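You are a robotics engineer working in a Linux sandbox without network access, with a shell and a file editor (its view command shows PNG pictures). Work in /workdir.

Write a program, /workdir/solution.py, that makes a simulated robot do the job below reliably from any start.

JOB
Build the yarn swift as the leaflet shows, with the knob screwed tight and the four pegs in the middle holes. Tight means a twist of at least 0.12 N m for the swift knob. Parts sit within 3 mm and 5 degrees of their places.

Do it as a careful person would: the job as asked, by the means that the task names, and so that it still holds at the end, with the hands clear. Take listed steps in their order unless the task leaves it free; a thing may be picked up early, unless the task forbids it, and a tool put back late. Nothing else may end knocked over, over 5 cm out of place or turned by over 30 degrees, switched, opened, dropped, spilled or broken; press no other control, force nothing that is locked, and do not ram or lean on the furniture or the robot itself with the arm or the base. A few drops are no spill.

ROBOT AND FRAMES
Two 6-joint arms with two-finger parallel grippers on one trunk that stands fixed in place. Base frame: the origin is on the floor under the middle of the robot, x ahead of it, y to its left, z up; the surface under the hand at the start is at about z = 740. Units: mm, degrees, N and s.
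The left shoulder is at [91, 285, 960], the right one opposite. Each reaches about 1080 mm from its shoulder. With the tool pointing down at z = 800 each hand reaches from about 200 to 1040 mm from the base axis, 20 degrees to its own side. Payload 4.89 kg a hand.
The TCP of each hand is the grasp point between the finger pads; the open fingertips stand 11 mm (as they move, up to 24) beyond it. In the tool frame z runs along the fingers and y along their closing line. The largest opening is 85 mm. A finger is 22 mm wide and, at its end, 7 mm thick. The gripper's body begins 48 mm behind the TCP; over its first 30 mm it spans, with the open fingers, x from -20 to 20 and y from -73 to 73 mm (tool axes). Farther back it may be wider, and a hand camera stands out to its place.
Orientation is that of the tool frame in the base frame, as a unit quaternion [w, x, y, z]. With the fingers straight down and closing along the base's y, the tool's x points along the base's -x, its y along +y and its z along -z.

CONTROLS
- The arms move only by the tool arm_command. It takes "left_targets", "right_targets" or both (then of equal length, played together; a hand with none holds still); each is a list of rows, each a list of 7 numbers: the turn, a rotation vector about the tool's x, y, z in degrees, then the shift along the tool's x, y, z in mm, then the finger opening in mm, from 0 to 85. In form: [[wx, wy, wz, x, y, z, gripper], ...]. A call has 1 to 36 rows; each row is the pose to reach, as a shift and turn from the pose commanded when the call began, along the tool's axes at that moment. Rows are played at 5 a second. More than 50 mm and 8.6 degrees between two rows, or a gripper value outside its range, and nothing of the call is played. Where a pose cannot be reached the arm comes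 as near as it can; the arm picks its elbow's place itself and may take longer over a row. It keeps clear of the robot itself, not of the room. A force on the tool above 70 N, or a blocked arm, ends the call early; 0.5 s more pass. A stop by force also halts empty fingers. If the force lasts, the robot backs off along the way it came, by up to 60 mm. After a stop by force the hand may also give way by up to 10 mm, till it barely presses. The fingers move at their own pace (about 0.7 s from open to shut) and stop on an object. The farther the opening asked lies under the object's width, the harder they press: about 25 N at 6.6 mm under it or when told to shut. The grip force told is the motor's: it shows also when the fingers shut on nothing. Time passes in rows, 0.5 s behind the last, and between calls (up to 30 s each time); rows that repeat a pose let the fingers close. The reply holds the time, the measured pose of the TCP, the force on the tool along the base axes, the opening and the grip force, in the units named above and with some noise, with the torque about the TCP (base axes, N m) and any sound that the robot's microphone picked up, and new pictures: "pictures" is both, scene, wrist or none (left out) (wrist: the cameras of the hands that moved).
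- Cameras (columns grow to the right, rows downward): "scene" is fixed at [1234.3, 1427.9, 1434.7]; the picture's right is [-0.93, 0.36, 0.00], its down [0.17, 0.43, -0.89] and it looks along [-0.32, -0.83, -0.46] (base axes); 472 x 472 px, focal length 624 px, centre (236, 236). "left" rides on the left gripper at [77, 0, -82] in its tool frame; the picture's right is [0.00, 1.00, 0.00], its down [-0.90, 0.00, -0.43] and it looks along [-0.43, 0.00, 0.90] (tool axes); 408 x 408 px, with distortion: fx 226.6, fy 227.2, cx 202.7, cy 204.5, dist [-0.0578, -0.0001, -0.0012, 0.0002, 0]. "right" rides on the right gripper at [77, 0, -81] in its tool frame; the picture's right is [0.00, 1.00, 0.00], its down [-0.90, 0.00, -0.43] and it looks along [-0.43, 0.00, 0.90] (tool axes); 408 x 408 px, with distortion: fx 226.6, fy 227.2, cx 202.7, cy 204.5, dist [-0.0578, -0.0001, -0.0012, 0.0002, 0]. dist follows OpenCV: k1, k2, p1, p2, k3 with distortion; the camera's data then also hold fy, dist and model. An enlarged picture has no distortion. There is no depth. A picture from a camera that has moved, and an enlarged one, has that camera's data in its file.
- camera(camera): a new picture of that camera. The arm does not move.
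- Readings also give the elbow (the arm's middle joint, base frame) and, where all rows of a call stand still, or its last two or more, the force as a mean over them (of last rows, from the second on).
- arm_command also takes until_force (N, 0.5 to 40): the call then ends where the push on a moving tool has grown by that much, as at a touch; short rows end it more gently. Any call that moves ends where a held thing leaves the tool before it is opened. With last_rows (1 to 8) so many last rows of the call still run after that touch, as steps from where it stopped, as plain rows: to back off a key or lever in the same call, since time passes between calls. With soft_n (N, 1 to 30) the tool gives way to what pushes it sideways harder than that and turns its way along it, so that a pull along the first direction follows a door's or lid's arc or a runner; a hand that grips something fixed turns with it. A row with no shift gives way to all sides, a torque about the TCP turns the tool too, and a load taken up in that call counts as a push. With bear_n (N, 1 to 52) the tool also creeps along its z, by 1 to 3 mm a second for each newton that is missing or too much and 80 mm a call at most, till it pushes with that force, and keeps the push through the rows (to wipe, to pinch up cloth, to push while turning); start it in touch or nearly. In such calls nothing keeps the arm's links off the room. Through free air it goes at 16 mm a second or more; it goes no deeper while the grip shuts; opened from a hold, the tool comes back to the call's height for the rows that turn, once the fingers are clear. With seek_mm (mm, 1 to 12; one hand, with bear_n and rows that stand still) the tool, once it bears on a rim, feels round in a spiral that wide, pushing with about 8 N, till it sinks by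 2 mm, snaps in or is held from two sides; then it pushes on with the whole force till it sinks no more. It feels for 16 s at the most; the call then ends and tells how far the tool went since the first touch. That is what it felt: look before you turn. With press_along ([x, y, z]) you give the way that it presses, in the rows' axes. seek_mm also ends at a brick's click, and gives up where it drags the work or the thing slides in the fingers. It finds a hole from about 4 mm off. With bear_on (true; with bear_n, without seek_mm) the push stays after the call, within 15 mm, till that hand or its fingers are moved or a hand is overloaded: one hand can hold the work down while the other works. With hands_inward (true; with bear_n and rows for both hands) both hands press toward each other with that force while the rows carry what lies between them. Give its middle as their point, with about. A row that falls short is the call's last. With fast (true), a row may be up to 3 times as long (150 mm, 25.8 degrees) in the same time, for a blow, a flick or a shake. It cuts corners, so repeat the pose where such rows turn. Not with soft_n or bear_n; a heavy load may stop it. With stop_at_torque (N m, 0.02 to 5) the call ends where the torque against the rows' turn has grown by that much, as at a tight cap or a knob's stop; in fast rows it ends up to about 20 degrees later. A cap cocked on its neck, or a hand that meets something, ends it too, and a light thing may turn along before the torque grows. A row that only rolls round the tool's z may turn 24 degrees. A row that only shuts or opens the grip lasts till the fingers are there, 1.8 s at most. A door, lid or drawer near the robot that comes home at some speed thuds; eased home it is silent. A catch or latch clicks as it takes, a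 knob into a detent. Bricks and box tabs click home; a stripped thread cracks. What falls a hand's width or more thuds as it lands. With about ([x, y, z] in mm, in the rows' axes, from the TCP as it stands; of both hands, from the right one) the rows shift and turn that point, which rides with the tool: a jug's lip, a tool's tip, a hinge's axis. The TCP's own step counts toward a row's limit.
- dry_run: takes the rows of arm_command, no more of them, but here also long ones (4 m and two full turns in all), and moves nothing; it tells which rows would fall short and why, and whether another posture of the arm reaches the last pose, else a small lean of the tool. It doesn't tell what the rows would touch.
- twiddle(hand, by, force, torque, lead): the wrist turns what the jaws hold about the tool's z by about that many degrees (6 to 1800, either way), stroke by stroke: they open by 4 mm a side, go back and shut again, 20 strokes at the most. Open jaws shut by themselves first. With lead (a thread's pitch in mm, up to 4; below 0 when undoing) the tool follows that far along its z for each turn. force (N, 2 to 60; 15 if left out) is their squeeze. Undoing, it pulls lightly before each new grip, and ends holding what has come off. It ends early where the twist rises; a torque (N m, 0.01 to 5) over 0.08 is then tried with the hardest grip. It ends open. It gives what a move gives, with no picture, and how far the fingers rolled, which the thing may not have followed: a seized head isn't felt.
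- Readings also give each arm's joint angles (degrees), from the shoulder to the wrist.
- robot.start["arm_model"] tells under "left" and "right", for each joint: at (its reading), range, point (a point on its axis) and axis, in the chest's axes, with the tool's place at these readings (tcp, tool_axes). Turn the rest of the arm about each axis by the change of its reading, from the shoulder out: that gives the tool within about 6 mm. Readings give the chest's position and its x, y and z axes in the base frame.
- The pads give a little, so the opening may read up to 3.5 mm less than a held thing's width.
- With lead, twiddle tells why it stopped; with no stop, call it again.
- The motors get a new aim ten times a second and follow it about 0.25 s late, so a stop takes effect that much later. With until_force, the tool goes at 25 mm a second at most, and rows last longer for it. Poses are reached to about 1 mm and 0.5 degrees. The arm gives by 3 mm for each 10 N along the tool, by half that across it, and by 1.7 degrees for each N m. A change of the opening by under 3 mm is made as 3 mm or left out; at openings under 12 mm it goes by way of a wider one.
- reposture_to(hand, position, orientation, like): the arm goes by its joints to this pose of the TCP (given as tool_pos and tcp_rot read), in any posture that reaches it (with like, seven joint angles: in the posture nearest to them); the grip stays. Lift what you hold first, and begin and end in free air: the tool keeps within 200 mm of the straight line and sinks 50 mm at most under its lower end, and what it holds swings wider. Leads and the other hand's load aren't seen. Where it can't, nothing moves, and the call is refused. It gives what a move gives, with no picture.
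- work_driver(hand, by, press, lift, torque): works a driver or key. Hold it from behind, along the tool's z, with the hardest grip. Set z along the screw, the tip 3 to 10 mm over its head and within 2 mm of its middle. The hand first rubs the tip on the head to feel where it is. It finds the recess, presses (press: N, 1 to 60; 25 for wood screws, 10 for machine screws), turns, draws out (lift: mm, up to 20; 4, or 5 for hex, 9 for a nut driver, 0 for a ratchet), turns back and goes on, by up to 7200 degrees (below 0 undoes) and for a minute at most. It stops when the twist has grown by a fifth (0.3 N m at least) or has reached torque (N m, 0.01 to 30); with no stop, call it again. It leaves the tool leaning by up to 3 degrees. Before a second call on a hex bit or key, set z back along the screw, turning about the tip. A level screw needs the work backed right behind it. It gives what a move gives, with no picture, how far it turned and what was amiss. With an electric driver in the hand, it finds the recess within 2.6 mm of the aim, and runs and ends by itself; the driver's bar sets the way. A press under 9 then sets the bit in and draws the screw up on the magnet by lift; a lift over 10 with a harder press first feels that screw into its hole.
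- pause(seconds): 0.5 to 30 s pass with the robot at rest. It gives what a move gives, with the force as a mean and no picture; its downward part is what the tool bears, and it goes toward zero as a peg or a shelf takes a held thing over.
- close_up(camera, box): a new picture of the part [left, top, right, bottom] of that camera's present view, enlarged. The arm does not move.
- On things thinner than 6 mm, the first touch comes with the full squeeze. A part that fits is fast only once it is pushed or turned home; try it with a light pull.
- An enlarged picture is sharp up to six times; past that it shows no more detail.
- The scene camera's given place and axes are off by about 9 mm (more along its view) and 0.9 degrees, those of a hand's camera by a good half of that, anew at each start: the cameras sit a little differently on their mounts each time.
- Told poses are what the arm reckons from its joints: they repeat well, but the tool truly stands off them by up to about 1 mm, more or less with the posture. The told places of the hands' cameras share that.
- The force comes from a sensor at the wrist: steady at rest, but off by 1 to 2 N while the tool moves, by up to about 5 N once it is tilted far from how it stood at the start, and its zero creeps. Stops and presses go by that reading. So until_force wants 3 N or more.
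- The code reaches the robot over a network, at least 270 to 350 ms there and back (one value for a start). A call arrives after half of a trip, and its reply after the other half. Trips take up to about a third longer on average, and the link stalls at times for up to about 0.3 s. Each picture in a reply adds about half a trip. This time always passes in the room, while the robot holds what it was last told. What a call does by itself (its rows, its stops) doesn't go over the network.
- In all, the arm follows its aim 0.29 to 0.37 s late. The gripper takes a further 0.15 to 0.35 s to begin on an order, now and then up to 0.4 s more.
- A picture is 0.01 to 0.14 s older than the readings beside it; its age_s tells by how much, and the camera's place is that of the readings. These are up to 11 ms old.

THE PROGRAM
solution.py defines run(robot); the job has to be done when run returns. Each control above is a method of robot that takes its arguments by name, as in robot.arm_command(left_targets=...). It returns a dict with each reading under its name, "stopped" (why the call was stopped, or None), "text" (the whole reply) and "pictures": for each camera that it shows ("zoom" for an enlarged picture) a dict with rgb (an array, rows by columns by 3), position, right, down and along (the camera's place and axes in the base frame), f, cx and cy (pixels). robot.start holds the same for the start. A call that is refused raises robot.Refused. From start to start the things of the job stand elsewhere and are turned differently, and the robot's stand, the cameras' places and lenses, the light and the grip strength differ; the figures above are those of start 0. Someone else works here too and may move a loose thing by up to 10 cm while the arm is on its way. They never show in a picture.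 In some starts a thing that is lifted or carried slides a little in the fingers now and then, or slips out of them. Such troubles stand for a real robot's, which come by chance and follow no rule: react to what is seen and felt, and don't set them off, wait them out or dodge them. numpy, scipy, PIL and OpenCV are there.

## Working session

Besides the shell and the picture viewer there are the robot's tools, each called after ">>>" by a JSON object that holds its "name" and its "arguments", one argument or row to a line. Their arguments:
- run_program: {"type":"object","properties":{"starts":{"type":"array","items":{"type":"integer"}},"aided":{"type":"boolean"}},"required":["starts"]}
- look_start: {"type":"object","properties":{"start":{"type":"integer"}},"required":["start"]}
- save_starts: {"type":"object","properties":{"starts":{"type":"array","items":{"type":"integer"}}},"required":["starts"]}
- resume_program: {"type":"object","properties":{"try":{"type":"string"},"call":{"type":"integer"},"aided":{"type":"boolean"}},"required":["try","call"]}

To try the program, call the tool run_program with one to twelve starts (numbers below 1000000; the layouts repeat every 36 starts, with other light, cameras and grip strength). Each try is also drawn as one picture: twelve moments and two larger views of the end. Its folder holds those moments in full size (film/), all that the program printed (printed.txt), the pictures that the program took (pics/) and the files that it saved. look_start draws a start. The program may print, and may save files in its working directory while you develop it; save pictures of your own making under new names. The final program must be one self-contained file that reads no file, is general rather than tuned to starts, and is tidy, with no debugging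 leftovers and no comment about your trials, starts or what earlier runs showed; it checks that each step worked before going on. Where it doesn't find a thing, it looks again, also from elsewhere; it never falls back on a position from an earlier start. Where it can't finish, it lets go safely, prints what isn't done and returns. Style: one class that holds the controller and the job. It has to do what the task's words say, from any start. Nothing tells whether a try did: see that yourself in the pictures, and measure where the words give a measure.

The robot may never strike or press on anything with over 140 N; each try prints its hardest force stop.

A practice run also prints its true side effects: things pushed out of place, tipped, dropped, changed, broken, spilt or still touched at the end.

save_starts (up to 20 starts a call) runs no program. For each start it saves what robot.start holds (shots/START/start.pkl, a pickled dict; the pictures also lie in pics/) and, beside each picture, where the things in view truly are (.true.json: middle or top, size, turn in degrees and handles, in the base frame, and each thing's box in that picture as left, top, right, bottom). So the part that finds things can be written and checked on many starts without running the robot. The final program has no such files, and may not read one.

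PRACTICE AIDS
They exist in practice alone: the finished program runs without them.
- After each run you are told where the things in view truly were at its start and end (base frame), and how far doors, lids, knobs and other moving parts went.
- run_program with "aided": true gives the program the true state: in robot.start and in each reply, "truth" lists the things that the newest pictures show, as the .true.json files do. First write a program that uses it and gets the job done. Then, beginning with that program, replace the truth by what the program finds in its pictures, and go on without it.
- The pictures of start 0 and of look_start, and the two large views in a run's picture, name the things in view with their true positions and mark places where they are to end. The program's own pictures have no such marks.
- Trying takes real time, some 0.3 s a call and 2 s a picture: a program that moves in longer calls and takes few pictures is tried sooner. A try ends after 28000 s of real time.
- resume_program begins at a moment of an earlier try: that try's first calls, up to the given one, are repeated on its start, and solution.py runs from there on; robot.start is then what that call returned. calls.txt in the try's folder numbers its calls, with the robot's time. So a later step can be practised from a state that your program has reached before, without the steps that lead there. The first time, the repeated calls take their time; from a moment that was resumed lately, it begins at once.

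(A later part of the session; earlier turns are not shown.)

```bash
cd /workdir && cat src/c_move.py
```

```text
    # ------------------------------------------------------------------ moving

    def pose(self):
        w, x, y, z = self.reading['left_tcp_rot']
        return np.array(self.reading['left_tool_pos'], float), Rotation.from_quat([x, y, z, w]).as_matrix()

    def gap(self):
        return self.reading['left_finger_gap']

    def attitude(self):
        yaw, roll, lean = Rotation.from_matrix(self.pose()[1] * [-1, 1, -1]).as_euler('ZXY', degrees=True)
        joints = self.reading['left_joint angles']
        wound = joints[6] - joints[0]
        return np.array([wound + (yaw - wound + 180) % 360 - 180, roll, lean])

    def pan(self, point):
        """The way the arm points when its wrist is over this point."""
        way = (point - self.shoulder)[:2]
        return self.bearing(way) + np.degrees(np.arcsin(134 / max(np.linalg.norm(way), 140)))

    def reach(self, p, attitude):
        """How much farther the arm could stretch from this pose."""
        along = self.axes(attitude)[:, 2]
        wrist = p - 242 * along
        pan = self.pan(wrist)
        link = np.cross(along, self.heading(pan + 90))
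        wrist = wrist - 100 * link / np.linalg.norm(link) - self.shoulder
        return 811 - np.hypot(wrist @ self.heading(pan), wrist[2])

    def posture(self, p, attitude, spare=0):
        """The attitude with its yaw wound into the wrist's range; None if the pose is out of reach."""
        pan = self.pan(p - 242 * self.axes(attitude)[:, 2])
        twist = (attitude[0] - pan + 180) % 360 - 180
        if abs(twist) > 163 or self.reach(p, attitude) < spare:
            return None
        return np.array([pan + twist, attitude[1], attitude[2]])

    def command(self, rows, **options):
        """Plays rows of (turn, shift). True if the touch asked for ended them."""
        targets = [[*map(float, row), self.opening] for row in rows]
        self.reading = self.robot.arm_command(left_targets=targets, **options)
        stopped = self.reading['stopped']
        touched = bool(stopped) and 'as was asked' in stopped
        if self.held and stopped and not touched:
            self.reading = self.robot.pause(seconds=1.5)
        if self.held and not self.grips(self.held.kind):
            kind = self.held.kind
            self.loose[kind], self.held = self.in_hand(), None
            raise RuntimeError(f'the {kind} has left the fingers')
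        if stopped and not touched and 'seek_mm' not in options:
            raise RuntimeError(f'the arm was stopped: {stopped}')
        return touched

    def grips(self, kind):
        width = self.SIZE[kind][1]
        least = (0.8 if width > 20 else 0.55) * width
        return self.reading['left_grasp_force'] > 5 and least < self.gap() < width + 4

    def move(self, p=None, attitude=None, pace=40, rest=2, **options):
        """A straight move; pace is the longest row. True if the touch asked for ended it."""
        (p0, R0), a0 = self.pose(), self.attitude()
        shift = np.zeros(3) if p is None else p - p0
        turn = np.zeros(3) if attitude is None else attitude - a0
        count = int(max(np.linalg.norm(shift) / pace, abs(turn).sum() / 8)) + 1
        parts = (np.arange(count) + 0.5) / count if count > 2 else np.arange(1, count) / count
        way = [(p0 + k * shift, self.axes(a0 + k * turn)) for k in [*parts, 1]]
        while way:
            piece, way = way[:21], way[21:]
            rows = [[*Rotation.from_matrix(R0.T @ R).as_rotvec(degrees=True), *R0.T @ (q - p0)] for q, R in piece]
            if self.command(rows + rows[-1:] * (0 if way else rest), **options):
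                return True
            p0, R0 = piece[-1]
            if np.linalg.norm(self.pose()[0] - p0) > 15:
                raise RuntimeError('the hand does not get where it should')
        return False

    def lift(self, height, **options):
        return self.move(self.pose()[0] + height * UP, **options)

    def settle(self, p, attitude):
        """Goes to a pose in free air and takes out what the arm misses it by."""
        self.move(p, attitude, pace=25)
        if np.linalg.norm(self.pose()[0] - p) > 0.4:
            self.move(p, attitude)
        if np.linalg.norm(self.pose()[0] - p) > 3:
            raise RuntimeError('the hand does not get where it should')

    def set_fingers(self, opening):
        if opening == 0 or abs(opening - self.gap()) > 2:
            self.opening = float(opening)
            self.command(np.zeros((3, 6)))

    def cloud(self, thing):
        """Points on a thing's surface."""
        length, _, height = self.SIZE[thing.kind]
        if thing.kind == 'peg':
            points = np.vstack([self.ring(9, z, count=6) for z in np.arange(8, -self.SHOULDER, -10)])
        elif thing.kind in self.ARMS:
            points = self.corners([np.linspace(-190, 190, 48), (-16, 16), (0, 18)])
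        else:
            points = np.vstack([self.ring(k * length / 2, height, count=length // 3) for k in (0.5, 1)])
        if thing.kind == 'base':
            points = np.vstack([points, np.outer(np.arange(40, self.SPINDLE + 1, 8), UP)])
        return thing.p + points @ thing.R.T

    def obstacles(self, *besides):
        """Points on all that is known to stand about."""
        things = (self.base, *self.built.values(), *self.loose.values(), *self.pegs, *self.seated.values())
        clouds = [self.cloud(thing) for thing in things if thing and not any(thing is other for other in besides)]
        return np.vstack([self.leaflet, *clouds])

    @staticmethod
    def box_distance(points, box):
        low, high = np.array(box, float).T
        return np.linalg.norm(np.maximum(np.maximum(low - points, points - high), 0), axis=1).min(initial=1e3)

    def clearance(self, p, attitude, gap, points, load=None):
        """How near the hand, and the load if one is given, comes to the points and the table."""
        R = self.axes(attitude)
        half, tip = gap / 2, self.fingertip(gap)
        knuckles = min(half + 53, 73)
        body = [((-20, 20), (-knuckles, knuckles), (-105, -45)), ((-39, 39), (0, 39), (-300, -90)),
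                ((-54, 0), (0, 17), (-120, -84)), ((0, 98), (0, 16), (-125, -79))]
        fingers = [((-11, 11), (half, half + 8), (tip - 39, tip)), ((-11, 11), (half, half + 14), (tip - 39, tip - 6)),
                   ((-16, 16), (half, half + 26), (tip - 55, tip - 33))]
        local = (points[np.linalg.norm(points - p, axis=1) < 330] - p) @ R
        folded = np.column_stack([local[:, 0], abs(local[:, 1]), local[:, 2]])
        room = min(self.box_distance(folded, box) for box in body + fingers)
        room = min(room, p[2] - self.table - 5 + min((self.corners(box) @ R[2]).min() for box in body))
        if load:
            room = min(room, self.box_distance((local - load.p) @ load.R, self.box(load.kind)))
        return room

    def route(self, p, attitude):
        """Poses on the shortest way up, across and down that stays in reach and clear of everything."""
        p0, a0, points = self.pose()[0], self.attitude(), self.obstacles()
        inward = self.heading(self.bearing(self.shoulder - (p0 + p) / 2))
        heights, best = range(0, 241, 30), (-np.inf, None)
        for rise, fall, pull in sorted(itertools.product(heights, heights, (0, 100, 200)), key=sum):
            start, end = p0 + rise * UP, p + fall * UP
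            stops = [(start, a0), (start + pull * inward, a0), (end + pull * inward, attitude), (end, attitude)]
            room = 15
            for q, a in self.poses_along(stops):
                room = min(room, self.clearance(q, a, self.gap(), points, self.held))
                room -= 100 * (self.reach(q, a) < min(self.reach(p0, a0), 0) - 3)
                if room <= best[0]:
                    break
            else:
                best = room, stops
                if room >= 15:
                    break
        return best[1] + [(p, attitude)]

    @staticmethod
    def poses_along(stops):
        for (p0, a0), (p1, a1) in zip(stops, stops[1:]):
            count = int(max(np.linalg.norm(p1 - p0) / 15, abs(a1 - a0).sum() / 5)) + 1
            for k in np.linspace(0, 1, count):
                yield p0 + k * (p1 - p0), a0 + k * (a1 - a0)

    def travel(self, p, attitude):
        last = self.pose()[0], self.attitude()
        for q, a in self.route(p, attitude):
            if np.linalg.norm(q - last[0]) > 1 or abs(a - last[1]).max() > 0.5:
                self.move(q, a, pace=35 if self.held else 45, rest=2 * np.array_equal(q, p))
            last = q, a

    def awkwardness(self, p, attitude, gap, points, headroom):
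        """What speaks against a pose: little reach to spare, little room. Infinite if it cannot be done."""
        if self.posture(p, attitude) is None or self.reach(p + headroom * UP, attitude) < 0:
            return np.inf
        room = self.clearance(p, attitude, gap, points)
        if room <= 0:
            return np.inf
        return max(12 - self.reach(p, attitude), 0) / 6 + 1.5 * max(14 - room, 0) + 50 * (room < 3)

    def best_pose(self, offers, gap, points, headroom):
        """Of offers (cost, place, attitude, ...) the cheapest that is in reach and has room, or None."""
        best, least, yaw = None, np.inf, self.attitude()[0]
        for cost, p, attitude, *rest in offers:
            attitude = self.posture(p, attitude) if cost < least else None
            if attitude is not None:
                cost += abs(attitude[0] - yaw) / 90 + self.awkwardness(p, attitude, gap, points, headroom)
                if cost < least:
                    best, least = (p, attitude, *rest), cost
        return best

    def carrying(self, p, yaw):
        """The pose of the hand, turned to yaw, in which the load stands upright at p."""
        up = self.held.R[:, 2]
        attitude = np.array([yaw, np.degrees(np.arcsin(up[1])), np.degrees(np.arctan2(up[0], -up[2]))])
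        return p - self.axes(attitude) @ self.held.p, attitude

    def take(self, thing, p, attitude):
        """From just over a thing: goes down round it, shuts, and notes how it lies in the hand."""
        self.settle(np.r_[p[:2], self.pose()[0][2]], attitude)
        if self.move(p, attitude, pace=5, until_force=5):
            if self.pose()[0][2] > p[2] + 4:
                raise RuntimeError(f'the fingers met something beside the {thing.kind}')
            self.lift(1)
        self.set_fingers(0)
        if not self.grips(thing.kind):
            self.set_fingers(self.SIZE[thing.kind][1] + 16)
            raise RuntimeError(f'the fingers missed the {thing.kind}')
        self.note_in_hand(thing)
        # The pads centre the thing and square it to themselves.
        middle = self.held.p + self.held.R[:, 2] * self.SIZE[thing.kind][2] / 2
        up = self.held.R[:, 2] * [1, 0, 1]
        up /= np.linalg.norm(up)
        self.held.R = np.column_stack([np.cross([0, -1, 0], up), [0, -1, 0], up])
        self.held.p = middle * [1, 0, 1] - up * self.SIZE[thing.kind][2] / 2
        self.taken_from = thing
        self.loose.pop(thing.kind, None)

    def release(self, back=45):
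        """Opens a little and draws the fingers off the thing, which is returned as it was left."""
        thing, self.held = self.in_hand(), None
        self.set_fingers(self.SIZE[thing.kind][1] + 14)
        self.lift(back, pace=20)
        return thing

    def put_down(self, place, yaws):
        """Sets the load down at a place."""
        choice = self.best_pose([(0, *self.carrying(place, yaw)) for yaw in yaws], self.gap(), self.obstacles(), 30)
        if not choice:
            raise RuntimeError(f'there is no room to put the {self.held.kind} down')
        p, attitude = choice
        self.travel(p + 25 * UP, attitude)
        if not self.move(p - 12 * UP, attitude, pace=3, until_force=4):
            self.lift(-30, pace=3, until_force=4)
        thing = self.release()
        self.loose[thing.kind] = thing
```

```bash
cd /workdir && sed -n 1,330p src/d_job.py
```

```text
    # ------------------------------------------------------------------ looking about

    def look_down(self, point, height=330, side=1):
        """A picture from straight over a point, or from as near to that as the arm gets."""
        point = np.r_[point[:2], self.table + height]
        inward = self.heading(self.bearing(self.shoulder - point))
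        for pull in range(0, 900, 15):
            for twist in (135, 150):
                attitude = np.array([self.pan(point) + side * twist, 0, 25])
                eye = point + pull * inward + 0.2 * height * self.heading(attitude[0])
                p = eye - self.axes(attitude) @ [77, 0, -82]
                attitude = self.posture(p, attitude, 5)
                if attitude is not None:
                    self.travel(p, attitude)
                    if not self.held:
                        self.set_fingers(85)
                    return self.look()
        raise RuntimeError('the arm cannot get over the table')

    def sweep(self):
        """Places from which the camera covers the table in front of the left arm."""
        rows = ((470, -25), (690, -8), (900, 8), (830, -28), (620, -48), (600, 22), (900, 28))
        return [self.shoulder + far * self.heading(way) for far, way in rows]

    def overviews(self, last=None, height=330):
        """Pictures over the place where a thing was last seen, then round it, then of the whole table."""
        if last is not None:
            yield self.look_down(last.p, height)
            yield self.look_down(last.p, height + 70, -1)
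            for way in (0, 120, 240):
                yield self.look_down(last.p + 140 * self.heading(self.pan(last.p) + way + 60), 400)
        for point in self.sweep():
            yield self.look_down(point, 400)

    def take_stock(self, pic):
        """Notes the small parts that a picture shows. Returns the pegs among them."""
        for kind in ('bush', 'collar', 'knob'):
            if kind not in self.built:
                for disc in self.spot_discs(pic, kind)[:1]:
                    if disc.match > 0.75:
                        self.loose[kind] = self.on_support(pic, disc, 15)
        found = [peg for peg in self.spot_pegs(pic) if not self.base or np.linalg.norm((peg.p - self.base.p)[:2]) > 90]
        found = [peg for peg in found if all(np.linalg.norm((peg.p - other.p)[:2]) > 45 for other in self.seated.values())]
        missed = [peg for peg in self.pegs if all(np.linalg.norm(peg.p - other.p) > 25 for other in found)]
        self.pegs = found + (missed if len(found) < 4 - len(self.seated) else [])
        return found

    def on_support(self, pic, thing, within):
        """The thing moved along its line of sight onto the nearest thing that it can lie on."""
        height = self.SIZE[thing.kind][2] * UP
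        z = min((self.table + s for s in self.SUPPORTS), key=lambda z: abs(z - thing.p[2]))
        if abs(z - thing.p[2]) > within:
            return thing
        return self.thing(thing.kind, self.at_height(pic, thing.p + height, z + height[2]) - height, thing.R)

    def find_base(self):
        for pic in self.overviews(self.base):
            base = self.spot_base(pic)
            if base:
                self.base = base
                return pic
        raise RuntimeError('the base is nowhere to be seen')

    def find_swift(self):
        """Finds the base again, with the arms that are on it. Returns the picture."""
        if 'lower arm' not in self.built:
            return self.find_base()
        for pic in self.overviews(self.base, 290):
            arms = [arm for arm in self.spot_arms(pic, self.table + 46) if arm.p[2] > self.table + 38]
            if arms:
                self.note_arms(arms)
                return pic
        raise RuntimeError('the swift is nowhere to be seen')

    def note_arms(self, arms):
        """Takes new sightings of the arms on the spindle, and moves all else on the swift with them."""
        shift = np.mean([arm.p for arm in arms], 0) - self.base.p
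        shift[2], turn = 0, 0
        for kind in (kind for kind in self.ARMS if kind in self.built):
            old = self.built[kind]
            turns = [(self.bearing(old.R.T @ arm.R[:, 0]) + 90) % 180 - 90 for arm in arms]
            least = min(turns, key=abs)
            if abs(least) < 45 or 'upper arm' not in self.built:
                turn = least
            elif not turn:
                turn = least - 90 * np.sign(least)
            old.R = self.turned(turn) @ old.R
        for thing in (self.base, *self.built.values()):
            thing.p = thing.p + shift
        for hole, peg in self.seated.items():
            peg.p = self.hole(*hole) + self.SHOULDER * UP

    def hole(self, kind, side):
        """The mouth of an arm's middle hole."""
        arm = self.built[kind]
        return arm.p + arm.R @ [135 * side, 0, 18]

    def note_leaflet(self, pic):
        """Marks the leaflet, which leans back from its foot, as something to keep clear of."""
        ground = self.ground(pic)
        paper = ground.pale & (np.linalg.norm(ground.grid - self.base.p, axis=2) > 100)
        paper = ndimage.binary_opening(ndimage.binary_fill_holes(ndimage.binary_closing(paper, iterations=3)), iterations=5)
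        for thing in self.pegs + list(self.loose.values()):
            labels = ndimage.label(paper)[0]
            near = np.linalg.norm((ground.grid - thing.p)[..., :2], axis=2) < 30
            paper &= ~np.isin(labels, labels[near])
        rise = np.minimum(1.5 * 3 * ndimage.distance_transform_edt(~ground.bare), 260)
        self.leaflet = (ground.grid + rise[..., None] * UP)[::4, ::4][paper[::4, ::4]]

    # ------------------------------------------------------------------ step 1: bearings

    def get_bearings(self):
        """Clears the right hand away, finds the parts, and sights the camera in on the base."""
        self.park_right_hand()
        self.mount = np.zeros(6)
        survey = []
        for point in self.sweep():
            survey.append(self.look_down(point, 400))
            self.base = self.spot_base(survey[-1]) or self.base
            self.take_stock(survey[-1])
            if self.base and len(survey) >= 3:
                break
        if not self.base:
            raise RuntimeError('the base is nowhere to be seen')
        self.sight_in()
        for pic in survey:
            self.take_stock(pic)
            for arm in self.spot_arms(pic, self.table + 9):
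                self.loose.setdefault('lower arm', self.thing('lower arm', arm.p, arm.R))
        self.note_leaflet(self.look_down(self.base.p, 400))

    def park_right_hand(self):
        w, x, y, z = self.reading['right_tcp_rot']
        goal = self.shoulder * [1, -1, 1] + [320, 0, 120]
        shift = Rotation.from_quat([x, y, z, w]).inv().apply(goal - self.reading['right_tool_pos'])
        count = int(np.linalg.norm(shift) / 40) + 1
        if count > 1:
            rows = [[0, 0, 0, *map(float, shift * k / count), 85] for k in range(1, count + 1)]
            self.reading = self.robot.arm_command(right_targets=rows)

    def sight_in(self):
        """Works out how the camera sits on its mount from five views of base and spindle."""
        views, points = [], self.obstacles()
        pan = self.pan(self.base.p)
        for back, height, yaw, lean in ((0, 130, 150, 30), (25, 200, 80, 0), (0, 120, 0, 0),
                                        (45, 160, -70, 0), (60, 190, 20, -20)):
            offers = [(more + abs(turn), self.base.p + (height + more) * UP - (back + more) * self.heading(pan),
                       (pan + yaw + turn, 0, lean)) for more in (0, 20, 40, 60) for turn in (0, -20, 20)]
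            choice = self.best_pose(offers, 85, points, 0)
            if choice:
                self.travel(*choice)
                pic = self.look()
                views += [(pic, 'base'), (self.enlarge(pic, self.base.p + 76 * UP, 24), 'spindle')]
        guesses = []
        for depth in (-12, -6, 0, 6, 12):
            self.mount = np.array([0, 0, depth, 0, 0, 0.0])
            guesses.append(self.fit(views[::2], self.base, (20, 20, 3, 0, 0, 0), 35, calibrate=True))
        base = max(guesses, key=lambda guess: guess.match)
        self.mount = base.mount
        base = self.fit(views, base, (5, 5, 3, 0, 0, 0), 2.5, calibrate=True)
        if len(views) < 8 or base.match < 0.55 or abs(base.p[2] - self.table) > 12:
            raise RuntimeError('the views of the base do not agree')
        self.mount, self.table, self.base = base.mount, base.p[2], self.thing('base', base.p)

    # ------------------------------------------------------------------ fetching parts

    def fetch_disc(self, kind):
        """Finds the bush, collar or knob and picks it up."""
        _, width, height = self.SIZE[kind]
        disc, first = self.find_disc(kind)
        offers = []
        for yaw, lean in itertools.product(range(0, 360, 10), (0, 15, 30)):
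            along = self.axes((yaw, 0, lean))[:, 2]
            sink = 1.5 + max(height - 16, 0) + 11 * np.sin(np.radians(lean))
            p = disc.p + sink * UP - self.fingertip(width) * along + 0.35 * height * along * [1, 1, 0]
            offers.append((2 * lean, p, (yaw, 0, lean)))
        choice = self.best_pose(offers, width + 16, self.obstacles(disc), 45)
        if not choice:
            raise RuntimeError(f'the hand cannot get at the {kind}')
        p, attitude = choice
        self.set_fingers(width + 16)
        self.travel(p + 45 * UP, attitude)
        close = self.enlarge(self.look(), disc.p + height * UP, width / 2 + 12)
        near = self.fit([(close, kind)], disc, (5, 5, 3, 0, 0, 0), 10)
        if near.match < 0.7:
            raise RuntimeError(f'the {kind} is no longer where it was')
        both = self.fit([(first, kind), (close, kind)], near, (5, 5, 5, 0, 0, 0), 2)
        near = self.on_support(close, both if both.match > 0.6 else near, 3)
        near = self.fit([(close, kind)], near, (2, 2, 0, 0, 0, 0), 2)
        self.take(near, p + near.p - disc.p, attitude)
        self.lift(35, pace=15, rest=0)

    def find_disc(self, kind):
        _, width, height = self.SIZE[kind]
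        for pic in self.overviews(self.loose.get(kind)):
            for disc in self.spot_discs(pic, kind):
                close = self.enlarge(pic, disc.p + height * UP, width)
                disc = self.fit([(close, kind)], disc, (5, 5, 10, 0, 0, 0), 4)
                if disc.match > 0.78 and -12 < disc.p[2] - self.table < 85:
                    self.take_stock(pic)
                    self.loose[kind] = self.on_support(close, disc, 6)
                    return self.loose[kind], close
        raise RuntimeError(f'the {kind} is nowhere to be seen')

    def find_arm(self, kind):
        """Notes the loose arms. Returns the one asked for, and the picture that showed it."""
        for pic in self.overviews(self.loose.get(kind), 380):
            seen = {}
            for arm in self.spot_arms(pic, self.table + 9):
                if arm.p[2] < self.table + 38:
                    arm.kind = self.notch_side(pic, arm)
                    seen[arm.kind] = self.on_support(pic, arm, 4.5)
            self.loose.update((name, arm) for name, arm in seen.items() if name not in self.built)
            if kind in seen:
                return seen[kind], pic
        raise RuntimeError(f'the {kind} is nowhere to be seen')

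    def arm_hold(self, arm, side, offset, roll, lean):
        """The pose of the hand on an arm, offset from its middle, the fingers pointing to that."""
        way = side * arm.R[:, 0]
        attitude = np.array([self.bearing(way) + 180, roll, lean])
        R = self.axes(attitude)
        tips = np.vstack([self.corners([(-11, 11), (-gap / 2 - 7, gap / 2 + 7), [self.fingertip(gap)]])
                          for gap in (32, 46)])
        rise = -(tips @ R[2]).min() - 8
        return arm.p + 9 * UP - offset * way + R[:, 2] * rise / R[2, 2], attitude

    def best_arm_hold(self, arm, offsets, rolls, leans, points=None):
        manners = itertools.product((1, -1), offsets, rolls, leans)
        offers = [(m[1] / 15 + 2 * abs(m[2]) + (m[3] - 30) / 3, *self.arm_hold(arm, *m), m) for m in manners]
        return self.best_pose(offers, 46, self.obstacles(arm) if points is None else points, 45)

    def take_arm(self, arm, hold):
        p, attitude, manner = hold
        self.set_fingers(46)
        self.travel(p + 45 * UP, attitude)
        near = self.fit([(self.look(), arm.kind)], arm, (5, 5, 0.2, 0, 0, 2), 10)
        if near.pieces < 3:
            raise RuntimeError(f'the {arm.kind} is no longer where it was')
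        p, exact = self.arm_hold(near, *manner)
        self.take(near, p, attitude + (exact - attitude + 180) % 360 - 180)

    def fetch_arm(self, kind):
        """Picks an arm up beside its notch, having brought it nearer first if that is out of reach."""
        for _ in range(4):
            arm, pic = self.find_arm(kind)
            hold = self.best_arm_hold(arm, [34], [0], (30, 35))
            if hold:
                self.take_arm(arm, hold)
                self.lift(40, pace=12, rest=0)
                return
            place = self.nearer_place(arm, self.ground(pic))
            other = self.loose.get(self.ARMS[kind == 'lower arm'])
            if other and self.arm_distance(place, other) < 25:
                self.shift_arm(other, self.free_place(other, place))
            else:
                self.shift_arm(arm, place)
        raise RuntimeError(f'the {kind} cannot be brought into reach')

    def arm_distance(self, arm, other):
        edges = other.p + self.corners([np.linspace(-190, 190, 39), (-16, 16), [9]]) @ other.R.T
        return self.box_distance((edges - arm.p) @ arm.R, ((-190, 190), (-16, 16), (-99, 99)))

    def shifted(self, arm, across, along):
        """The arm moved toward the robot, across its length and along it."""
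        toward = np.sign(arm.R.T @ (self.shoulder - arm.p))
        return self.thing(arm.kind, arm.p + arm.R @ ([along, across, 0] * toward), arm.R)

    def nearer_place(self, arm, ground):
        """The nearest place on the same surface where the arm can be taken by its middle."""
        on_board = arm.p[2] > self.table + 4
        surface = ground.grid[ground.covered if on_board else ground.bare]
        for across, along in sorted(itertools.product(range(0, 161, 10), range(0, 101, 10)), key=np.linalg.norm):
            place = self.shifted(arm, across, along)
            if not any(self.posture(*self.arm_hold(place, side, 34, 0, 30), spare=22) is not None for side in (1, -1)):
                continue
            under = abs((surface - place.p) @ place.R)
            if not across or ((under[:, 0] < 60) & (under[:, 1] < 20)).sum() > 0.85 * 120 * 40 / 9:
                return place
        raise RuntimeError(f'the {arm.kind} cannot be brought into reach')

    def free_place(self, arm, wanted):
        """Bare table where an arm can wait, in reach and out of the way of the place wanted."""
        ground = self.ground(self.look_down((arm.p + self.base.p) / 2, 420))
        covered, bare = ground.grid[ground.covered], ground.grid[ground.bare]
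        best = None
        for across, along, turn in itertools.product(range(50, 241, 8), range(-60, 81, 20), (-12, -6, 0, 6, 12)):
            place = self.shifted(arm, across, along)
            place.p[2], place.R = self.table, self.turned(turn) @ arm.R
            if not any(self.posture(*self.arm_hold(place, side, 34, 0, 30), spare=22) is not None for side in (1, -1)):
                continue
            local = (covered - place.p) @ place.R
            room = min(self.box_distance(local, ((-190, 190), (-16, 16), (-9, 9))),
                       self.box_distance(local, ((-95, 95), (-34, 34), (-9, 9))), self.arm_distance(place, wanted) - 25)
            from_base = abs(place.R[:, 1] @ (self.base.p - place.p))
            worth = 5 * min(room, 14) + 0.3 * min(from_base, 200) - 0.05 * abs(along) - 0.3 * abs(turn)
            if room > 2 and (best is None or worth > best[0]):
                under = abs((bare - place.p) @ place.R)
                if ((under[:, 0] < 80) & (under[:, 1] < 16)).sum() > 0.85 * 160 * 32 / 9:
                    best = worth, place
        if not best:
            raise RuntimeError(f'there is no room to lay the {arm.kind} aside')
        return best[1]

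    def shift_arm(self, arm, place):
        """Carries an arm to a place; one that can only be held by its end is slid there."""
        hold = self.best_arm_hold(arm, (34, 55, 75), range(-8, 9, 2), (30, 35))
        if hold:
            self.take_arm(arm, hold)
            self.lift(30, pace=12, rest=0)
            self.put_down(place.p, [hold[1][0] + self.bearing(arm.R.T @ place.R[:, 0])])
            return
        hold = self.best_arm_hold(arm, (75, 110, 150, 170), range(-20, 21, 2), (30, 40))
        if not hold:
            raise RuntimeError(f'the {arm.kind} is out of reach')
        self.take_arm(arm, hold)
        self.move(self.pose()[0] + (place.p - arm.p) * [1, 1, 0] + UP, pace=5, until_force=12)
        arm = self.release()
        self.loose[arm.kind] = self.thing(arm.kind, np.r_[arm.p[:2], place.p[2]], self.turned(self.bearing(arm.R[:, 0])))

    # ------------------------------------------------------------------ steps 2 to 6: the spindle

    def check_load(self, pic):
        """Measures how the load lies in the fingers now, for it may have slid."""
        load = self.in_hand()
        _, width, height = self.SIZE[load.kind]
        if load.kind in self.ARMS:
            seen = self.fit([(pic, load.kind)], load, (5, 0.5, 3, 0, 3, 0.3), 10, held=True)
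            sure = seen.pieces >= 2
```

```bash
cd /workdir && sed -n '331,$p' src/d_job.py; cat src/e_run.py src/z_dev.py; cat ed.py off.py lg.sh ctx.sh
```

```text
        else:
            views = [(self.enlarge(pic, load.p + height * UP, width / 2 + 10), load.kind)]
            seen = self.fit(views, load, (1, 0.5, 1, 0, 0, 0), 8, held=True)
            if seen.match < 0.7:
                tilted = self.fit(views, seen, (4, 0.5, 4, 1, 8, 0), 8, held=True)
                seen = tilted if tilted.match > seen.match + 0.1 else seen
            sure = seen.match > 0.5
        if sure:
            self.note_in_hand(seen)

    def check_spindle(self, pic):
        """Measures the spindle's place from close by. False if the swift is not where it was."""
        if 'lower arm' in self.built:
            arms = [self.fit([(pic, 'arm')], self.built[kind], (5, 5, 0.3, 0, 0, 3), 12)
                    for kind in self.ARMS if kind in self.built]
            arm = max(arms, key=lambda arm: arm.pieces)
            if arm.pieces < 3:
                return False
            self.note_arms([arm])
        else:
            base = self.fit([(pic, 'base')], self.base, (5, 5, 0, 0, 0, 0), 12)
            if base.match < 0.5:
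                return False
            self.base.p = base.p
        close = self.enlarge(pic, self.base.p + 76 * UP, 15)
        tip = self.fit([(close, 'spindle')], self.base, (1, 1, 0, 0, 0, 0), 2)
        if tip.match > 0.7:
            self.base.p = tip.p
        return True

    def line_up(self, yaws):
        """Brings the load to just over the spindle's tip; yaws() gives the ways the hand may face."""
        aside = [0, 30, 0] if self.held.kind in self.ARMS else [-25, 0, 0]
        hover = 45 if self.held.kind in self.ARMS else 28
        for _ in range(3):
            tip = self.base.p + self.SPINDLE * UP
            offers = [(cost, *self.carrying(tip - 15 * UP, yaw)) for cost, yaw in yaws()]
            choice = self.best_pose(offers, self.gap(), self.obstacles(self.base), hover + 15)
            if not choice:
                raise RuntimeError('the hand cannot get over the spindle')
            p, attitude = choice
            self.travel(p + (hover + 15) * UP + self.axes(attitude) @ aside, attitude)
            pic = self.look()
            self.check_load(pic)
            if self.check_spindle(pic):
                yaw = attitude[0]
                if self.held.kind == 'upper arm':
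                    yaw = self.attitude()[0] + self.bearing(self.in_hand().R.T @ self.built['lower arm'].R[:, 0]) % 180 - 90
                p, attitude = self.carrying(self.base.p + (self.SPINDLE + 3) * UP, yaw)
                self.move(p + 12 * UP, attitude, pace=20, rest=0)
                self.settle(p, attitude)
                return
            self.find_swift()
        raise RuntimeError('the spindle cannot be made out')

    def slide_on(self):
        """Lowers the load down the spindle, feeling for the bore if it lands on the tip, and lets go."""
        kind = self.held.kind
        seat = self.table + self.SEAT[kind]
        on_tip = self.table + self.SPINDLE - (9 if kind == 'upper arm' else 0)
        self.lift(seat - 3 - self.in_hand().p[2], pace=2.5, until_force=4)
        if self.in_hand().p[2] > on_tip - 4:
            down = [float(x) for x in -self.pose()[1][2]]
            self.command(np.zeros((8, 6)), bear_n=5, seek_mm=3, press_along=down)
        if self.in_hand().p[2] > seat + 2:
            self.lift(seat - 3 - self.in_hand().p[2], pace=2.5, until_force=7)
        if self.in_hand().p[2] > min(seat + 7, on_tip - 5):
            raise RuntimeError(f'the {kind} does not go down the spindle')
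        thing = self.release()
        self.base.p = np.r_[thing.p[:2], self.table]

    def height_on_spindle(self, kind):
        """From over the spindle: how far the bush, collar or knob stands off its seat; None if unseen."""
        _, width, height = self.SIZE[kind]
        seat = self.thing(kind, self.base.p + self.SEAT[kind] * UP)
        close = self.enlarge(self.look(), seat.p + height * UP, width / 2 + 12)
        seen = self.fit([(close, kind)], seat, (0.1, 0.1, 8, 0, 0, 0), 8)
        return seen.p[2] - seat.p[2] if seen.match > 0.5 else None

    def along_arms(self):
        """The ways the hand can face so that its camera sees holes on both sides."""
        if 'upper arm' not in self.built:
            return [(0, yaw) for yaw in range(0, 360, 15)]
        return [(0, self.bearing(self.built['upper arm'].R[:, 0]) + yaw) for yaw in range(0, 360, 90)]

    def go_over_spindle(self, height):
        offers = [(0, self.base.p + height * UP, (yaw, 0, 0)) for _, yaw in self.along_arms()]
        choice = self.best_pose(offers, 60, self.obstacles(), 0)
        if not choice:
            raise RuntimeError('the hand cannot get over the spindle')
        self.travel(*choice)
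        if not self.check_spindle(self.look()):
            raise RuntimeError('the spindle cannot be made out')

    def fit_disc(self, kind, again):
        """Steps 2 and 5: the bush or the collar goes on the spindle."""
        off = None
        if again and not self.held:
            self.find_swift()
            self.go_over_spindle(140)
            off = self.height_on_spindle(kind)
        if off is None or abs(off) > 2.5:
            if not self.held:
                self.fetch_disc(kind)
            self.line_up(self.along_arms)
            self.slide_on()
            off = self.height_on_spindle(kind)
        if off is None or abs(off) > 2.5:
            self.loose[kind] = self.thing(kind, self.base.p)
            raise RuntimeError(f'the {kind} is not on its seat')
        self.loose.pop(kind, None)
        self.built[kind] = self.thing(kind, self.base.p + self.SEAT[kind] * UP)

    def cross_costs(self, centre, yaws):
        """For each yaw of the hand: how awkward it is to lay the first arm so, and the second across it."""
        mate = self.loose.get('upper arm')
        points = self.obstacles(self.base, mate, self.loose.get('lower arm'), *self.built.values())
        pickup = mate and self.best_arm_hold(mate, [34], [0], (30, 35), points)
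        laying, costs = {}, []
        for yaw in {(yaw + turn) % 360 for yaw in yaws for turn in (0, 90, 270)}:
            arm = self.thing('lower arm', centre + self.SEAT['lower arm'] * UP, self.turned(yaw))
            laying[yaw] = self.awkwardness(*self.arm_hold(arm, -1, 34, 0, 33), 46, points, 80)
        for yaw in yaws:
            arm = self.thing('lower arm', centre + self.SEAT['lower arm'] * UP, self.turned(yaw))
            local = (points - arm.p) @ arm.R
            room = min(self.box_distance(local, ((-190, 190), (-16, 16), (-30, 130))),
                       self.box_distance(local, ((-16, 16), (-190, 190), (-30, 130))))
            cost = max(30 - room, 0) + 3 * max(12 - room, 0) + min(laying[(yaw + turn) % 360] for turn in (90, 270))
            if mate:
                cost += 2 * max(25 - self.arm_distance(arm, mate), 0)
            if pickup:
                cost += 2 * max(22 - self.clearance(*pickup[:2], 46, self.cloud(arm)), 0)
            costs.append((laying[yaw % 360], cost))
        return np.array(costs)

    def arm_ways(self):
        """The ways the hand may face with an arm. The first arm leaves room for the cross and its mate."""
        if 'lower arm' in self.built:
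            return [(0, self.bearing(self.built['lower arm'].R[:, 1]) + yaw) for yaw in (0, 180)]
        yaws = range(0, 360, 5)
        return list(zip(self.cross_costs(self.base.p, yaws).sum(1), yaws))

    def arm_is_on(self, kind):
        """Looks whether the arm lies on its seat, and notes it if so."""
        pic = self.look_down(self.base.p, 290)
        seat = self.table + self.SEAT[kind]
        arms = [arm for arm in self.spot_arms(pic, seat) if abs(arm.p[2] - seat) < 4]
        if kind == 'upper arm':
            if len(arms) != 2 or np.linalg.norm(arms[0].p - arms[1].p) > 4 or abs(arms[0].R[:, 0] @ arms[1].R[:, 0]) > 0.06:
                return False
            self.note_arms(arms)
            arm = min(arms, key=lambda arm: abs(arm.R[:, 0] @ self.built['lower arm'].R[:, 0]))
        else:
            if len(arms) != 1:
                return False
            arm = arms[0]
            self.base.p = np.r_[arm.p[:2], self.table]
            self.built['bush'].p = self.base.p + self.SEAT['bush'] * UP
        self.loose.pop(kind, None)
        self.built[kind] = self.thing(kind, np.r_[self.base.p[:2], seat], arm.R)
        return True

    def fit_arm(self, kind, again):
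        """Steps 3 and 4: the arm with its notch up, then the other one crosswise into it."""
        if again and not self.held:
            self.find_swift()
            if self.arm_is_on(kind):
                return
        if not self.held:
            self.fetch_arm(kind)
        self.line_up(self.arm_ways)
        self.slide_on()
        if not self.arm_is_on(kind):
            raise RuntimeError(f'the {kind} is not on its seat')

    def start_knob(self):
        """Turns the knob on to its thread without letting go, and tries it with a light pull."""
        pan = self.pan(self.base.p)
        self.line_up(lambda: [way for way in self.along_arms() if 58 < (way[1] - pan) % 360 < 160])
        self.lift(-12, pace=1, until_force=4)
        self.command([[0, 0, 15 * k, 0, 0, 0] for k in range(1, 15)], bear_n=4)
        if not self.lift(6, pace=0.7, until_force=3):
            raise RuntimeError('the knob has not caught its thread')

    def screw_knob(self, again):
        """Step 6: the knob is started on the thread and turned till it is tight."""
        off = None
        if again and not self.held:
            self.find_swift()
            self.go_over_spindle(160)
            off = self.height_on_spindle('knob')
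        if off is not None and off < 8:
            self.set_fingers(48)
            attitude = self.attitude() * [1, 0, 0]
            p = self.base.p + (self.SEAT['knob'] + off + 7.5 + self.fingertip(32)) * UP
            self.take(self.thing('knob', self.base.p + (self.SEAT['knob'] + off) * UP), p, attitude)
        else:
            if not self.held:
                self.fetch_disc('knob')
            self.start_knob()
        self.held, tight = None, False
        for _ in range(5):
            self.reading = self.robot.twiddle(hand='left', by=1800, lead=self.PITCH, torque=self.TIGHT)
            self.opening = self.gap()
            if self.reading['stopped']:
                tight = 'torque asked' in self.reading['stopped']
                break
        self.lift(45, pace=20)
        off = self.height_on_spindle('knob')
        if not tight or off is None or off > 4.5:
            self.loose['knob'] = self.thing('knob', self.base.p)
            raise RuntimeError('the knob is not screwed tight')
        self.loose.pop('knob', None)
        self.built['knob'] = self.thing('knob', self.base.p + self.SEAT['knob'] * UP)
        self.find_swift()

    # ------------------------------------------------------------------ step 7: the pegs

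    def peg_lean(self, hole):
        """The least lean, camera underneath, with which the hand can stand a peg in this hole."""
        ball, points = hole + self.SHOULDER * UP, self.obstacles()
        for lean in (0, -8, -16, -24, -30, -36):
            offers = [(0, ball - 6 * self.axes((yaw, 0, lean))[:, 2], (yaw, 0, lean)) for yaw in range(0, 360, 15)]
            choice = self.best_pose(offers, 33, points, 75)
            if choice and self.clearance(*choice, 33, points) > 8:
                return lean
        raise RuntimeError('a peg hole is out of reach')

    def fetch_peg(self, lean):
        """Takes a peg by its ball and draws it out of the board."""
        last = self.thing('peg', np.mean([peg.p for peg in self.pegs], 0)) if self.pegs else self.loose.get('peg')
        for pic in self.overviews(last, 360):
            pegs = sorted(self.take_stock(pic), key=lambda peg: np.linalg.norm(peg.p - self.base.p))
            if pegs:
                break
        else:
            raise RuntimeError('no peg is to be seen')
        for peg in pegs:
            offers = [(0, peg.p - 6 * self.axes((yaw, 0, lean))[:, 2], (yaw, 0, lean)) for yaw in range(0, 360, 10)]
            choice = self.best_pose(offers, 38, self.obstacles(peg), 60)
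            if choice:
                break
        else:
            raise RuntimeError('the hand cannot get at a peg')
        p, attitude = choice
        self.set_fingers(38)
        self.travel(p + 45 * UP, attitude)
        close = self.enlarge(self.look(), peg.p - 35 * UP, 50)
        near = self.fit([(close, 'seated peg')], peg, (5, 5, 0.3, 1, 1, 0), 10)
        if near.match < 0.6:
            self.pegs = [other for other in self.pegs if other is not peg]
            raise RuntimeError('the peg is no longer where it was')
        self.take(near, p + near.p - peg.p, attitude)
        self.pegs = [other for other in self.pegs if other is not peg]
        if self.lift(24, pace=4, until_force=10):
            raise RuntimeError('the peg does not come out of its board')

    def aim_peg(self, hole):
        """Brings the peg's tip to just over the hole, measuring both in one close-up."""
        for _ in range(3):
            offers = [(0, *self.carrying(self.hole(*hole) + self.SHOULDER * UP, yaw)) for yaw in range(0, 360, 10)]
            choice = self.best_pose(offers, 33, self.obstacles(), 45)
            if not choice:
                raise RuntimeError('the hand cannot get over the peg hole')
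            p, attitude = choice
            self.travel(p + 42 * UP, attitude)
            pic, load = self.look(), self.in_hand()
            close = self.enlarge(pic, self.hole(*hole) + 12 * UP, 52)
            peg = self.fit([(pic, 'peg'), (close, 'peg')], load, (0, 0, 2, 2, 3, 0), 8, held=True)
            if peg.match > 0.5:
                self.note_in_hand(peg)
            arm = self.built[hole[0]]
            seen = self.fit([(close, 'arm')], arm, (2, 2, 0.3, 0, 0, 3), 12)
            if seen.pieces >= 2:
                self.note_arms([seen])
                mouth = self.hole(*hole)
                self.settle(*self.carrying(mouth + (self.TIP + 4) * UP, attitude[0]))
                return mouth
            self.find_swift()
        raise RuntimeError('the peg hole cannot be made out')

    def peg_stands(self, pic, hole):
        """Looks whether a peg stands fully in the hole, and notes it if so."""
        goal = self.thing('peg', self.hole(*hole) + self.SHOULDER * UP)
        close = self.enlarge(pic, goal.p - 40 * UP, 60)
        peg = self.fit([(close, 'seated peg')], goal, (3, 3, 3, 2, 2, 0), 8)
        foot = peg.p - self.SHOULDER * peg.R[:, 2]
        if peg.match > 0.6 and np.linalg.norm(foot - self.hole(*hole)) < 6 and peg.R[2, 2] > 0.995:
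            self.seated[hole] = goal
            return True
        self.seated.pop(hole, None)
        return False

    def fit_peg(self, hole, again):
        """Step 7, for one of the middle holes."""
        if again and not self.held and self.peg_stands(self.find_swift(), hole):
            return
        if not self.held:
            self.fetch_peg(self.peg_lean(self.hole(*hole)))
        mouth = self.aim_peg(hole)
        self.lift(-22, pace=2, until_force=4)
        if self.in_hand().p[2] > mouth[2] + self.TIP - 6:
            raise RuntimeError('the peg does not go into its hole')
        self.release(50)
        if not self.peg_stands(self.look(), hole):
            raise RuntimeError('the peg does not stand in its hole')

    def next_hole(self):
        """The empty middle hole that lies farthest off, so that no peg stands in the hand's way."""
        empty = [hole for hole in itertools.product(self.ARMS, (1, -1)) if hole not in self.seated]
        return max(empty, key=lambda hole: np.linalg.norm(self.hole(*hole) - self.shoulder))

    # ------------------------------------------------------------------ the job

    def attempt(self, name, step):
        """Runs a step, and again after trouble. True once it has worked."""
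        for count in range(self.TRIES):
            try:
                if count:
                    self.draw_back()
                step(count > 0)
                print(f'done: {name}')
                return True
            except (RuntimeError, self.robot.Refused) as trouble:
                print(f'{name}: {trouble}')
        return False

    def draw_back(self):
        """Rises clear of whatever the hand was at."""
        if not self.held and self.gap() < 10:
            self.set_fingers(30)
        height = self.table + (130 if not self.held or self.held.kind != 'peg' else 215) - self.pose()[0][2]
        if height > 0:
            self.lift(height, pace=4, until_force=10)

    def build(self):
        steps = [('finding the parts', lambda again: self.get_bearings()),
                 ('bush on the spindle', lambda again: self.fit_disc('bush', again)),
                 ('lower arm on the spindle', lambda again: self.fit_arm('lower arm', again)),
                 ('upper arm crosswise', lambda again: self.fit_arm('upper arm', again)),
                 ('collar on the spindle', lambda again: self.fit_disc('collar', again)),
                 ('knob screwed tight', self.screw_knob)]
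        steps += [(f'peg {n} in a middle hole', lambda again: self.fit_peg(self.next_hole(), again)) for n in range(1, 5)]
        for index, (name, step) in enumerate(steps):
            if not self.attempt(name, step):
                print('not done:', '; '.join(name for name, _ in steps[index:]))
                break
        else:
            print('The swift is built.')
        self.look_down(self.base.p, 400)


def run(robot):
    SwiftBuilder(robot).build()

import pickle, traceback, sys, inspect
class Dev(SwiftBuilder):
    def __init__(self, robot):
        me=self
        class Spy:
            def __getattr__(s,n):
                f=getattr(robot,n)
                if n not in('twiddle','pause'): return f
                def g(**k):
                    r=f(**k); me.reading=r; me.say(n,k,r['left_tool_pos'],r['left_finger_gap'],r['stopped'],[l[:200] for l in r['text'].split('\n') if l and not l.startswith(('left_','right_','time','chest','left joints allow','right joints allow'))]); return r
                return g
        super().__init__(Spy()); self.pics=[]; self.fits=[]; self.out=open('dev.txt','w')
    def say(self,*a):
        print('%6.1f'%self.reading['time'],*a,file=self.out); self.out.flush()
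    def prepared(self,pic):
        p=super().prepared(pic); p['id']=len(self.pics); p['who']=sys._getframe(2).f_code.co_name; p['t']=self.reading['time']; self.pics.append({k:v for k,v in p.items() if k!='smooth'}); return p
    def fit(self,views,thing,spread,slack,**kw):
        r=super().fit(views,thing,spread,slack,**kw); f=sys._getframe(1); who=f.f_code.co_name
        if who=='<listcomp>': who=f.f_back.f_code.co_name
        self.fits.append(dict(who=who,views=[(p['id'],k) for p,k in views],thing=self.thing(thing.kind,thing.p,thing.R),spread=spread,slack=slack,kw=kw,res=self.thing(r.kind,r.p,r.R),match=r.match,mount=self.mount.copy(),table=self.table))
        if not who.startswith('spot_'): self.say('fit#%d'%(len(self.fits)-1),who,[(p['id'],k) for p,k in views][:2],'m%.2f n%d'%(r.match,r.pieces),r.p.round(1),'d',(thing.R.T@(r.p-thing.p)).round(1),Rotation.from_matrix(thing.R.T@r.R).as_rotvec(degrees=True).round(1))
        return r
    def command(self,rows,**o):
        try: return super().command(rows,**o)
        finally:
            r=self.reading; f=sys._getframe(1); names=[]
            while f and len(names)<4:
                if f.f_code.co_name not in('move','lift','<lambda>'): names.append(f.f_code.co_name)
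                f=f.f_back
            extra=[l[:110] for l in r['text'].split('\n') if l and not l.startswith(('left_','right_','time','chest','left joints allow','right joints allow')) and 'as was asked' not in l]
            self.say('cmd','<'.join(names[:3]),r['left_tool_pos'],self.attitude().round(0),'g',r['left_finger_gap'],'F',r['left_force'],{k:v for k,v in o.items() if k!='press_along'} or '','TOUCH' if r['stopped'] else '',('load %s'%self.in_hand().p.round(1)) if self.held else '',extra or '')
    def attempt(self,name,step):
        self.say('=====',name)
        def st(again):
            try: step(again)
            except Exception as e: self.say('!!!!!',repr(e)); raise
        return super().attempt(name,st)
def run(robot):
    b=Dev(robot); import builtins; real=builtins.print
    globals()['print']=lambda *a,**k: None if (not k and str(a[0]).startswith('done')) else real(*a,**k)
    try: b.build()
    except Exception: real(traceback.format_exc()[-900:])
    finally:
        for p in b.pics:
            p['rgb']=cv2.imencode('.png',np.ascontiguousarray(p['rgb']))[1]
        pickle.dump(dict(pics=b.pics,fits=b.fits,mount=b.mount,table=b.table),open('dev.pkl','wb'))
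def sub(f,a,b):
    p='/workdir/src/'+f; s=open(p).read(); assert s.count(a)==1,(s.count(a),a); open(p,'w').write(s.replace(a,b))
def func(f,name,new):
    import re
    p='/workdir/src/'+f; s=open(p).read()
    m=re.search(r'(    @staticmethod\n)?    def '+name+r'\(.*?(?=\n\n    (?:def |@|# ---)|\n*\Z)',s,re.S); assert m,name
    new=new.strip('\n')
    if new: s=s[:m.start()]+new+s[m.end():]
    else: s=s[:m.start()]+s[m.end():].lstrip('\n')
    open(p,'w').write(s)
"""offline harness: a builder without robot"""
import pickle,json,sys
exec(open('final.py').read())
from mont import mont
def mk(s=0):
    st=pickle.load(open(f'shots/{s}/start.pkl','rb'))
    return SwiftBuilder(Record(start=st))
def things(s):
    out={}
    for c in('scene','left','right'):
        for t in json.load(open(f'shots/{s}/pics/000_{c}.true.json'))['things']:
            out[(t['name'],tuple(t['centre']))]=t
    return list(out.values())
def dev(run):
    d=pickle.load(open(f'runs/{run}/dev.pkl','rb')); b=mk(); b.mount=d['mount']; b.table=d['table']
    for p in d['pics']:
        p['rgb']=cv2.imdecode(p['rgb'],1); p['smooth']=cv2.GaussianBlur(p['rgb'].astype(np.float32),(0,0),0.8)
    return b,d
def draw(b,pic,kind,t,im=None,held=False,k=1,col=(255,0,255)):
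    im=cv2.resize(pic['rgb'],None,fx=k,fy=k,interpolation=cv2.INTER_CUBIC) if im is None else im
    for _,uv,_ in b.outline(pic,kind,t.p,t.R,held=held):
        for u,v in ((uv+.5)*k-.5).round().astype(int):
            if 0<=v<im.shape[0] and 0<=u<im.shape[1]: im[v,u]=col
    return im
def fitpic(b,d,i):
    f=d['fits'][i]; b.mount=f['mount']; out=[]
    for pid,kind in f['views']:
        p=d['pics'][pid]; im=draw(b,p,kind,f['thing'],held=f['kw'].get('held',False),col=(0,255,255))
        im=draw(b,p,kind,f['res'],im,held=f['kw'].get('held',False))
        cv2.putText(im,f"#{i} p{pid} {kind} {f['match']:.2f}",(3,14),0,0.5,(255,255,0),1); out.append(im)
    return out
#!/bin/bash
# lg.sh run from to
awk -v a=${2:-0} -v b=${3:-99999} '$1>=a && $1<=b' runs/$1/dev.txt | sed -e 's/  */ /g' -e "s/{'until_force': \([0-9]*\)}/uf\1/" -e 's/, /,/g' | cut -c1-${W:-200}
#!/bin/bash
# ctx.sh run pattern before after [nth]
grep -h -m${5:-1} -B$3 -A$4 "$2" runs/$1/dev.txt | sed -e 's/  */ /g' -e "s/{'until_force': \([0-9]*\)}/uf\1/" -e 's/, /,/g' -e 's/<st\b//' -e 's/<attempt//g' | cut -c1-${W:-180}
```

View /workdir/start0/pics/000_scene.png

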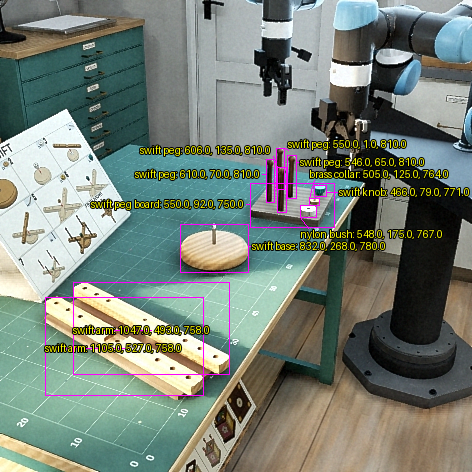

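```bash
cd /workdir && ls; ls runs | tail -30; ls runs/022_start10; nproc; free -g; for r in runs/022_start*; do echo "== $r"; cat $r/printed.txt | cut -c1-150; done
```

```text
__pycache__
ctx.sh
ed.py
eng.py
exp.py
final.py
kin.py
lg.sh
lib0.py
lib1.py
mk.sh
mont.py
off.py
pics
runs
shots
solution.py
src
start0
t1.py
t10.py
t11.py
t12.py
t13.py
t14.py
t15.py
t2.py
t3.py
t4.py
t5.py
t6.py
t7.py
t8.py
t9.py
tmp
v.py
vis0.py
010_start0
011_start0
012_start0
013_start0
014_start0
015_start0
016_start0
017_start0
018_start0
019_start0
020_start0
020_start7
021_start0
021_start1
021_start2
021_start3
021_start4
021_start5
022_start10
022_start11
022_start12
022_start13
022_start14
022_start15
022_start16
022_start17
022_start5
022_start6
022_start8
022_start9
calls.txt
dev.pkl
dev.txt
film
film.png
pics
printed.txt
solution.py
2
               total        used        free      shared  buff/cache   available
Mem:               3           0           3           0           0           3
Swap:              0           0           0
== runs/022_start10
bush on the spindle: the bush is not on its seat
lower arm on the spindle: the upper arm is no longer where it was
lower arm on the spindle: the upper arm is no longer where it was
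peg 2 in a middle hole: the peg does not stand in its hole
peg 2 in a middle hole: the peg has left the fingers
peg 3 in a middle hole: no peg is to be seen
peg 3 in a middle hole: no peg is to be seen
peg 3 in a middle hole: no peg is to be seen
peg 3 in a middle hole: no peg is to be seen
peg 3 in a middle hole: no peg is to be seen
not done: peg 3 in a middle hole; peg 4 in a middle hole
== runs/022_start11
bush on the spindle: the bush has left the fingers
lower arm on the spindle: the lower arm has left the fingers
peg 1 in a middle hole: the peg does not go into its hole
The swift is built.
== runs/022_start12
lower arm on the spindle: the lower arm is not on its seat
lower arm on the spindle: the lower arm is nowhere to be seen
lower arm on the spindle: the lower arm is nowhere to be seen
lower arm on the spindle: the lower arm is nowhere to be seen
lower arm on the spindle: the lower arm is nowhere to be seen
not done: lower arm on the spindle; upper arm crosswise; collar on the spindle; knob screwed tight; peg 1 in a middle hole; peg 2 in a middle hole; pe
== runs/022_start13
collar on the spindle: the collar does not go down the spindle
peg 2 in a middle hole: the peg hole cannot be made out
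peg 2 in a middle hole: the peg hole cannot be made out
peg 2 in a middle hole: the peg hole cannot be made out
peg 2 in a middle hole: the peg hole cannot be made out
peg 2 in a middle hole: the peg hole cannot be made out
not done: peg 2 in a middle hole; peg 3 in a middle hole; peg 4 in a middle hole
== runs/022_start14
peg 1 in a middle hole: the peg does not go into its hole
peg 4 in a middle hole: the peg does not go into its hole
The swift is built.
== runs/022_start15
The swift is built.
== runs/022_start16
bush on the spindle: the bush has left the fingers
bush on the spindle: the bush does not go down the spindle
peg 1 in a middle hole: the peg does not go into its hole
peg 1 in a middle hole: the peg does not go into its hole
peg 1 in a middle hole: the peg does not go into its hole
peg 1 in a middle hole: the peg does not go into its hole
peg 1 in a middle hole: the peg does not go into its hole
not done: peg 1 in a middle hole; peg 2 in a middle hole; peg 3 in a middle hole; peg 4 in a middle hole
== runs/022_start17
upper arm crosswise: the upper arm has left the fingers
upper arm crosswise: the arm was stopped: stopped in row 1 (left hand): the held thing left the tool; the commanded pose is now the measured one
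upper arm crosswise: the upper arm has left the fingers
The swift is built.
== runs/022_start5
lower arm on the spindle: the upper arm has left the fingers
collar on the spindle: the collar is not on its seat
The swift is built.
== runs/022_start6
The swift is built.
== runs/022_start8
finding the parts: the views of the base do not agree
bush on the spindle: the bush does not go down the spindle
lower arm on the spindle: the lower arm has left the fingers
collar on the spindle: the fingers missed the collar
The swift is built.
== runs/022_start9
bush on the spindle: the bush does not go down the spindle
upper arm crosswise: the upper arm is not on its seat
upper arm crosswise: the upper arm is nowhere to be seen
The swift is built.
```

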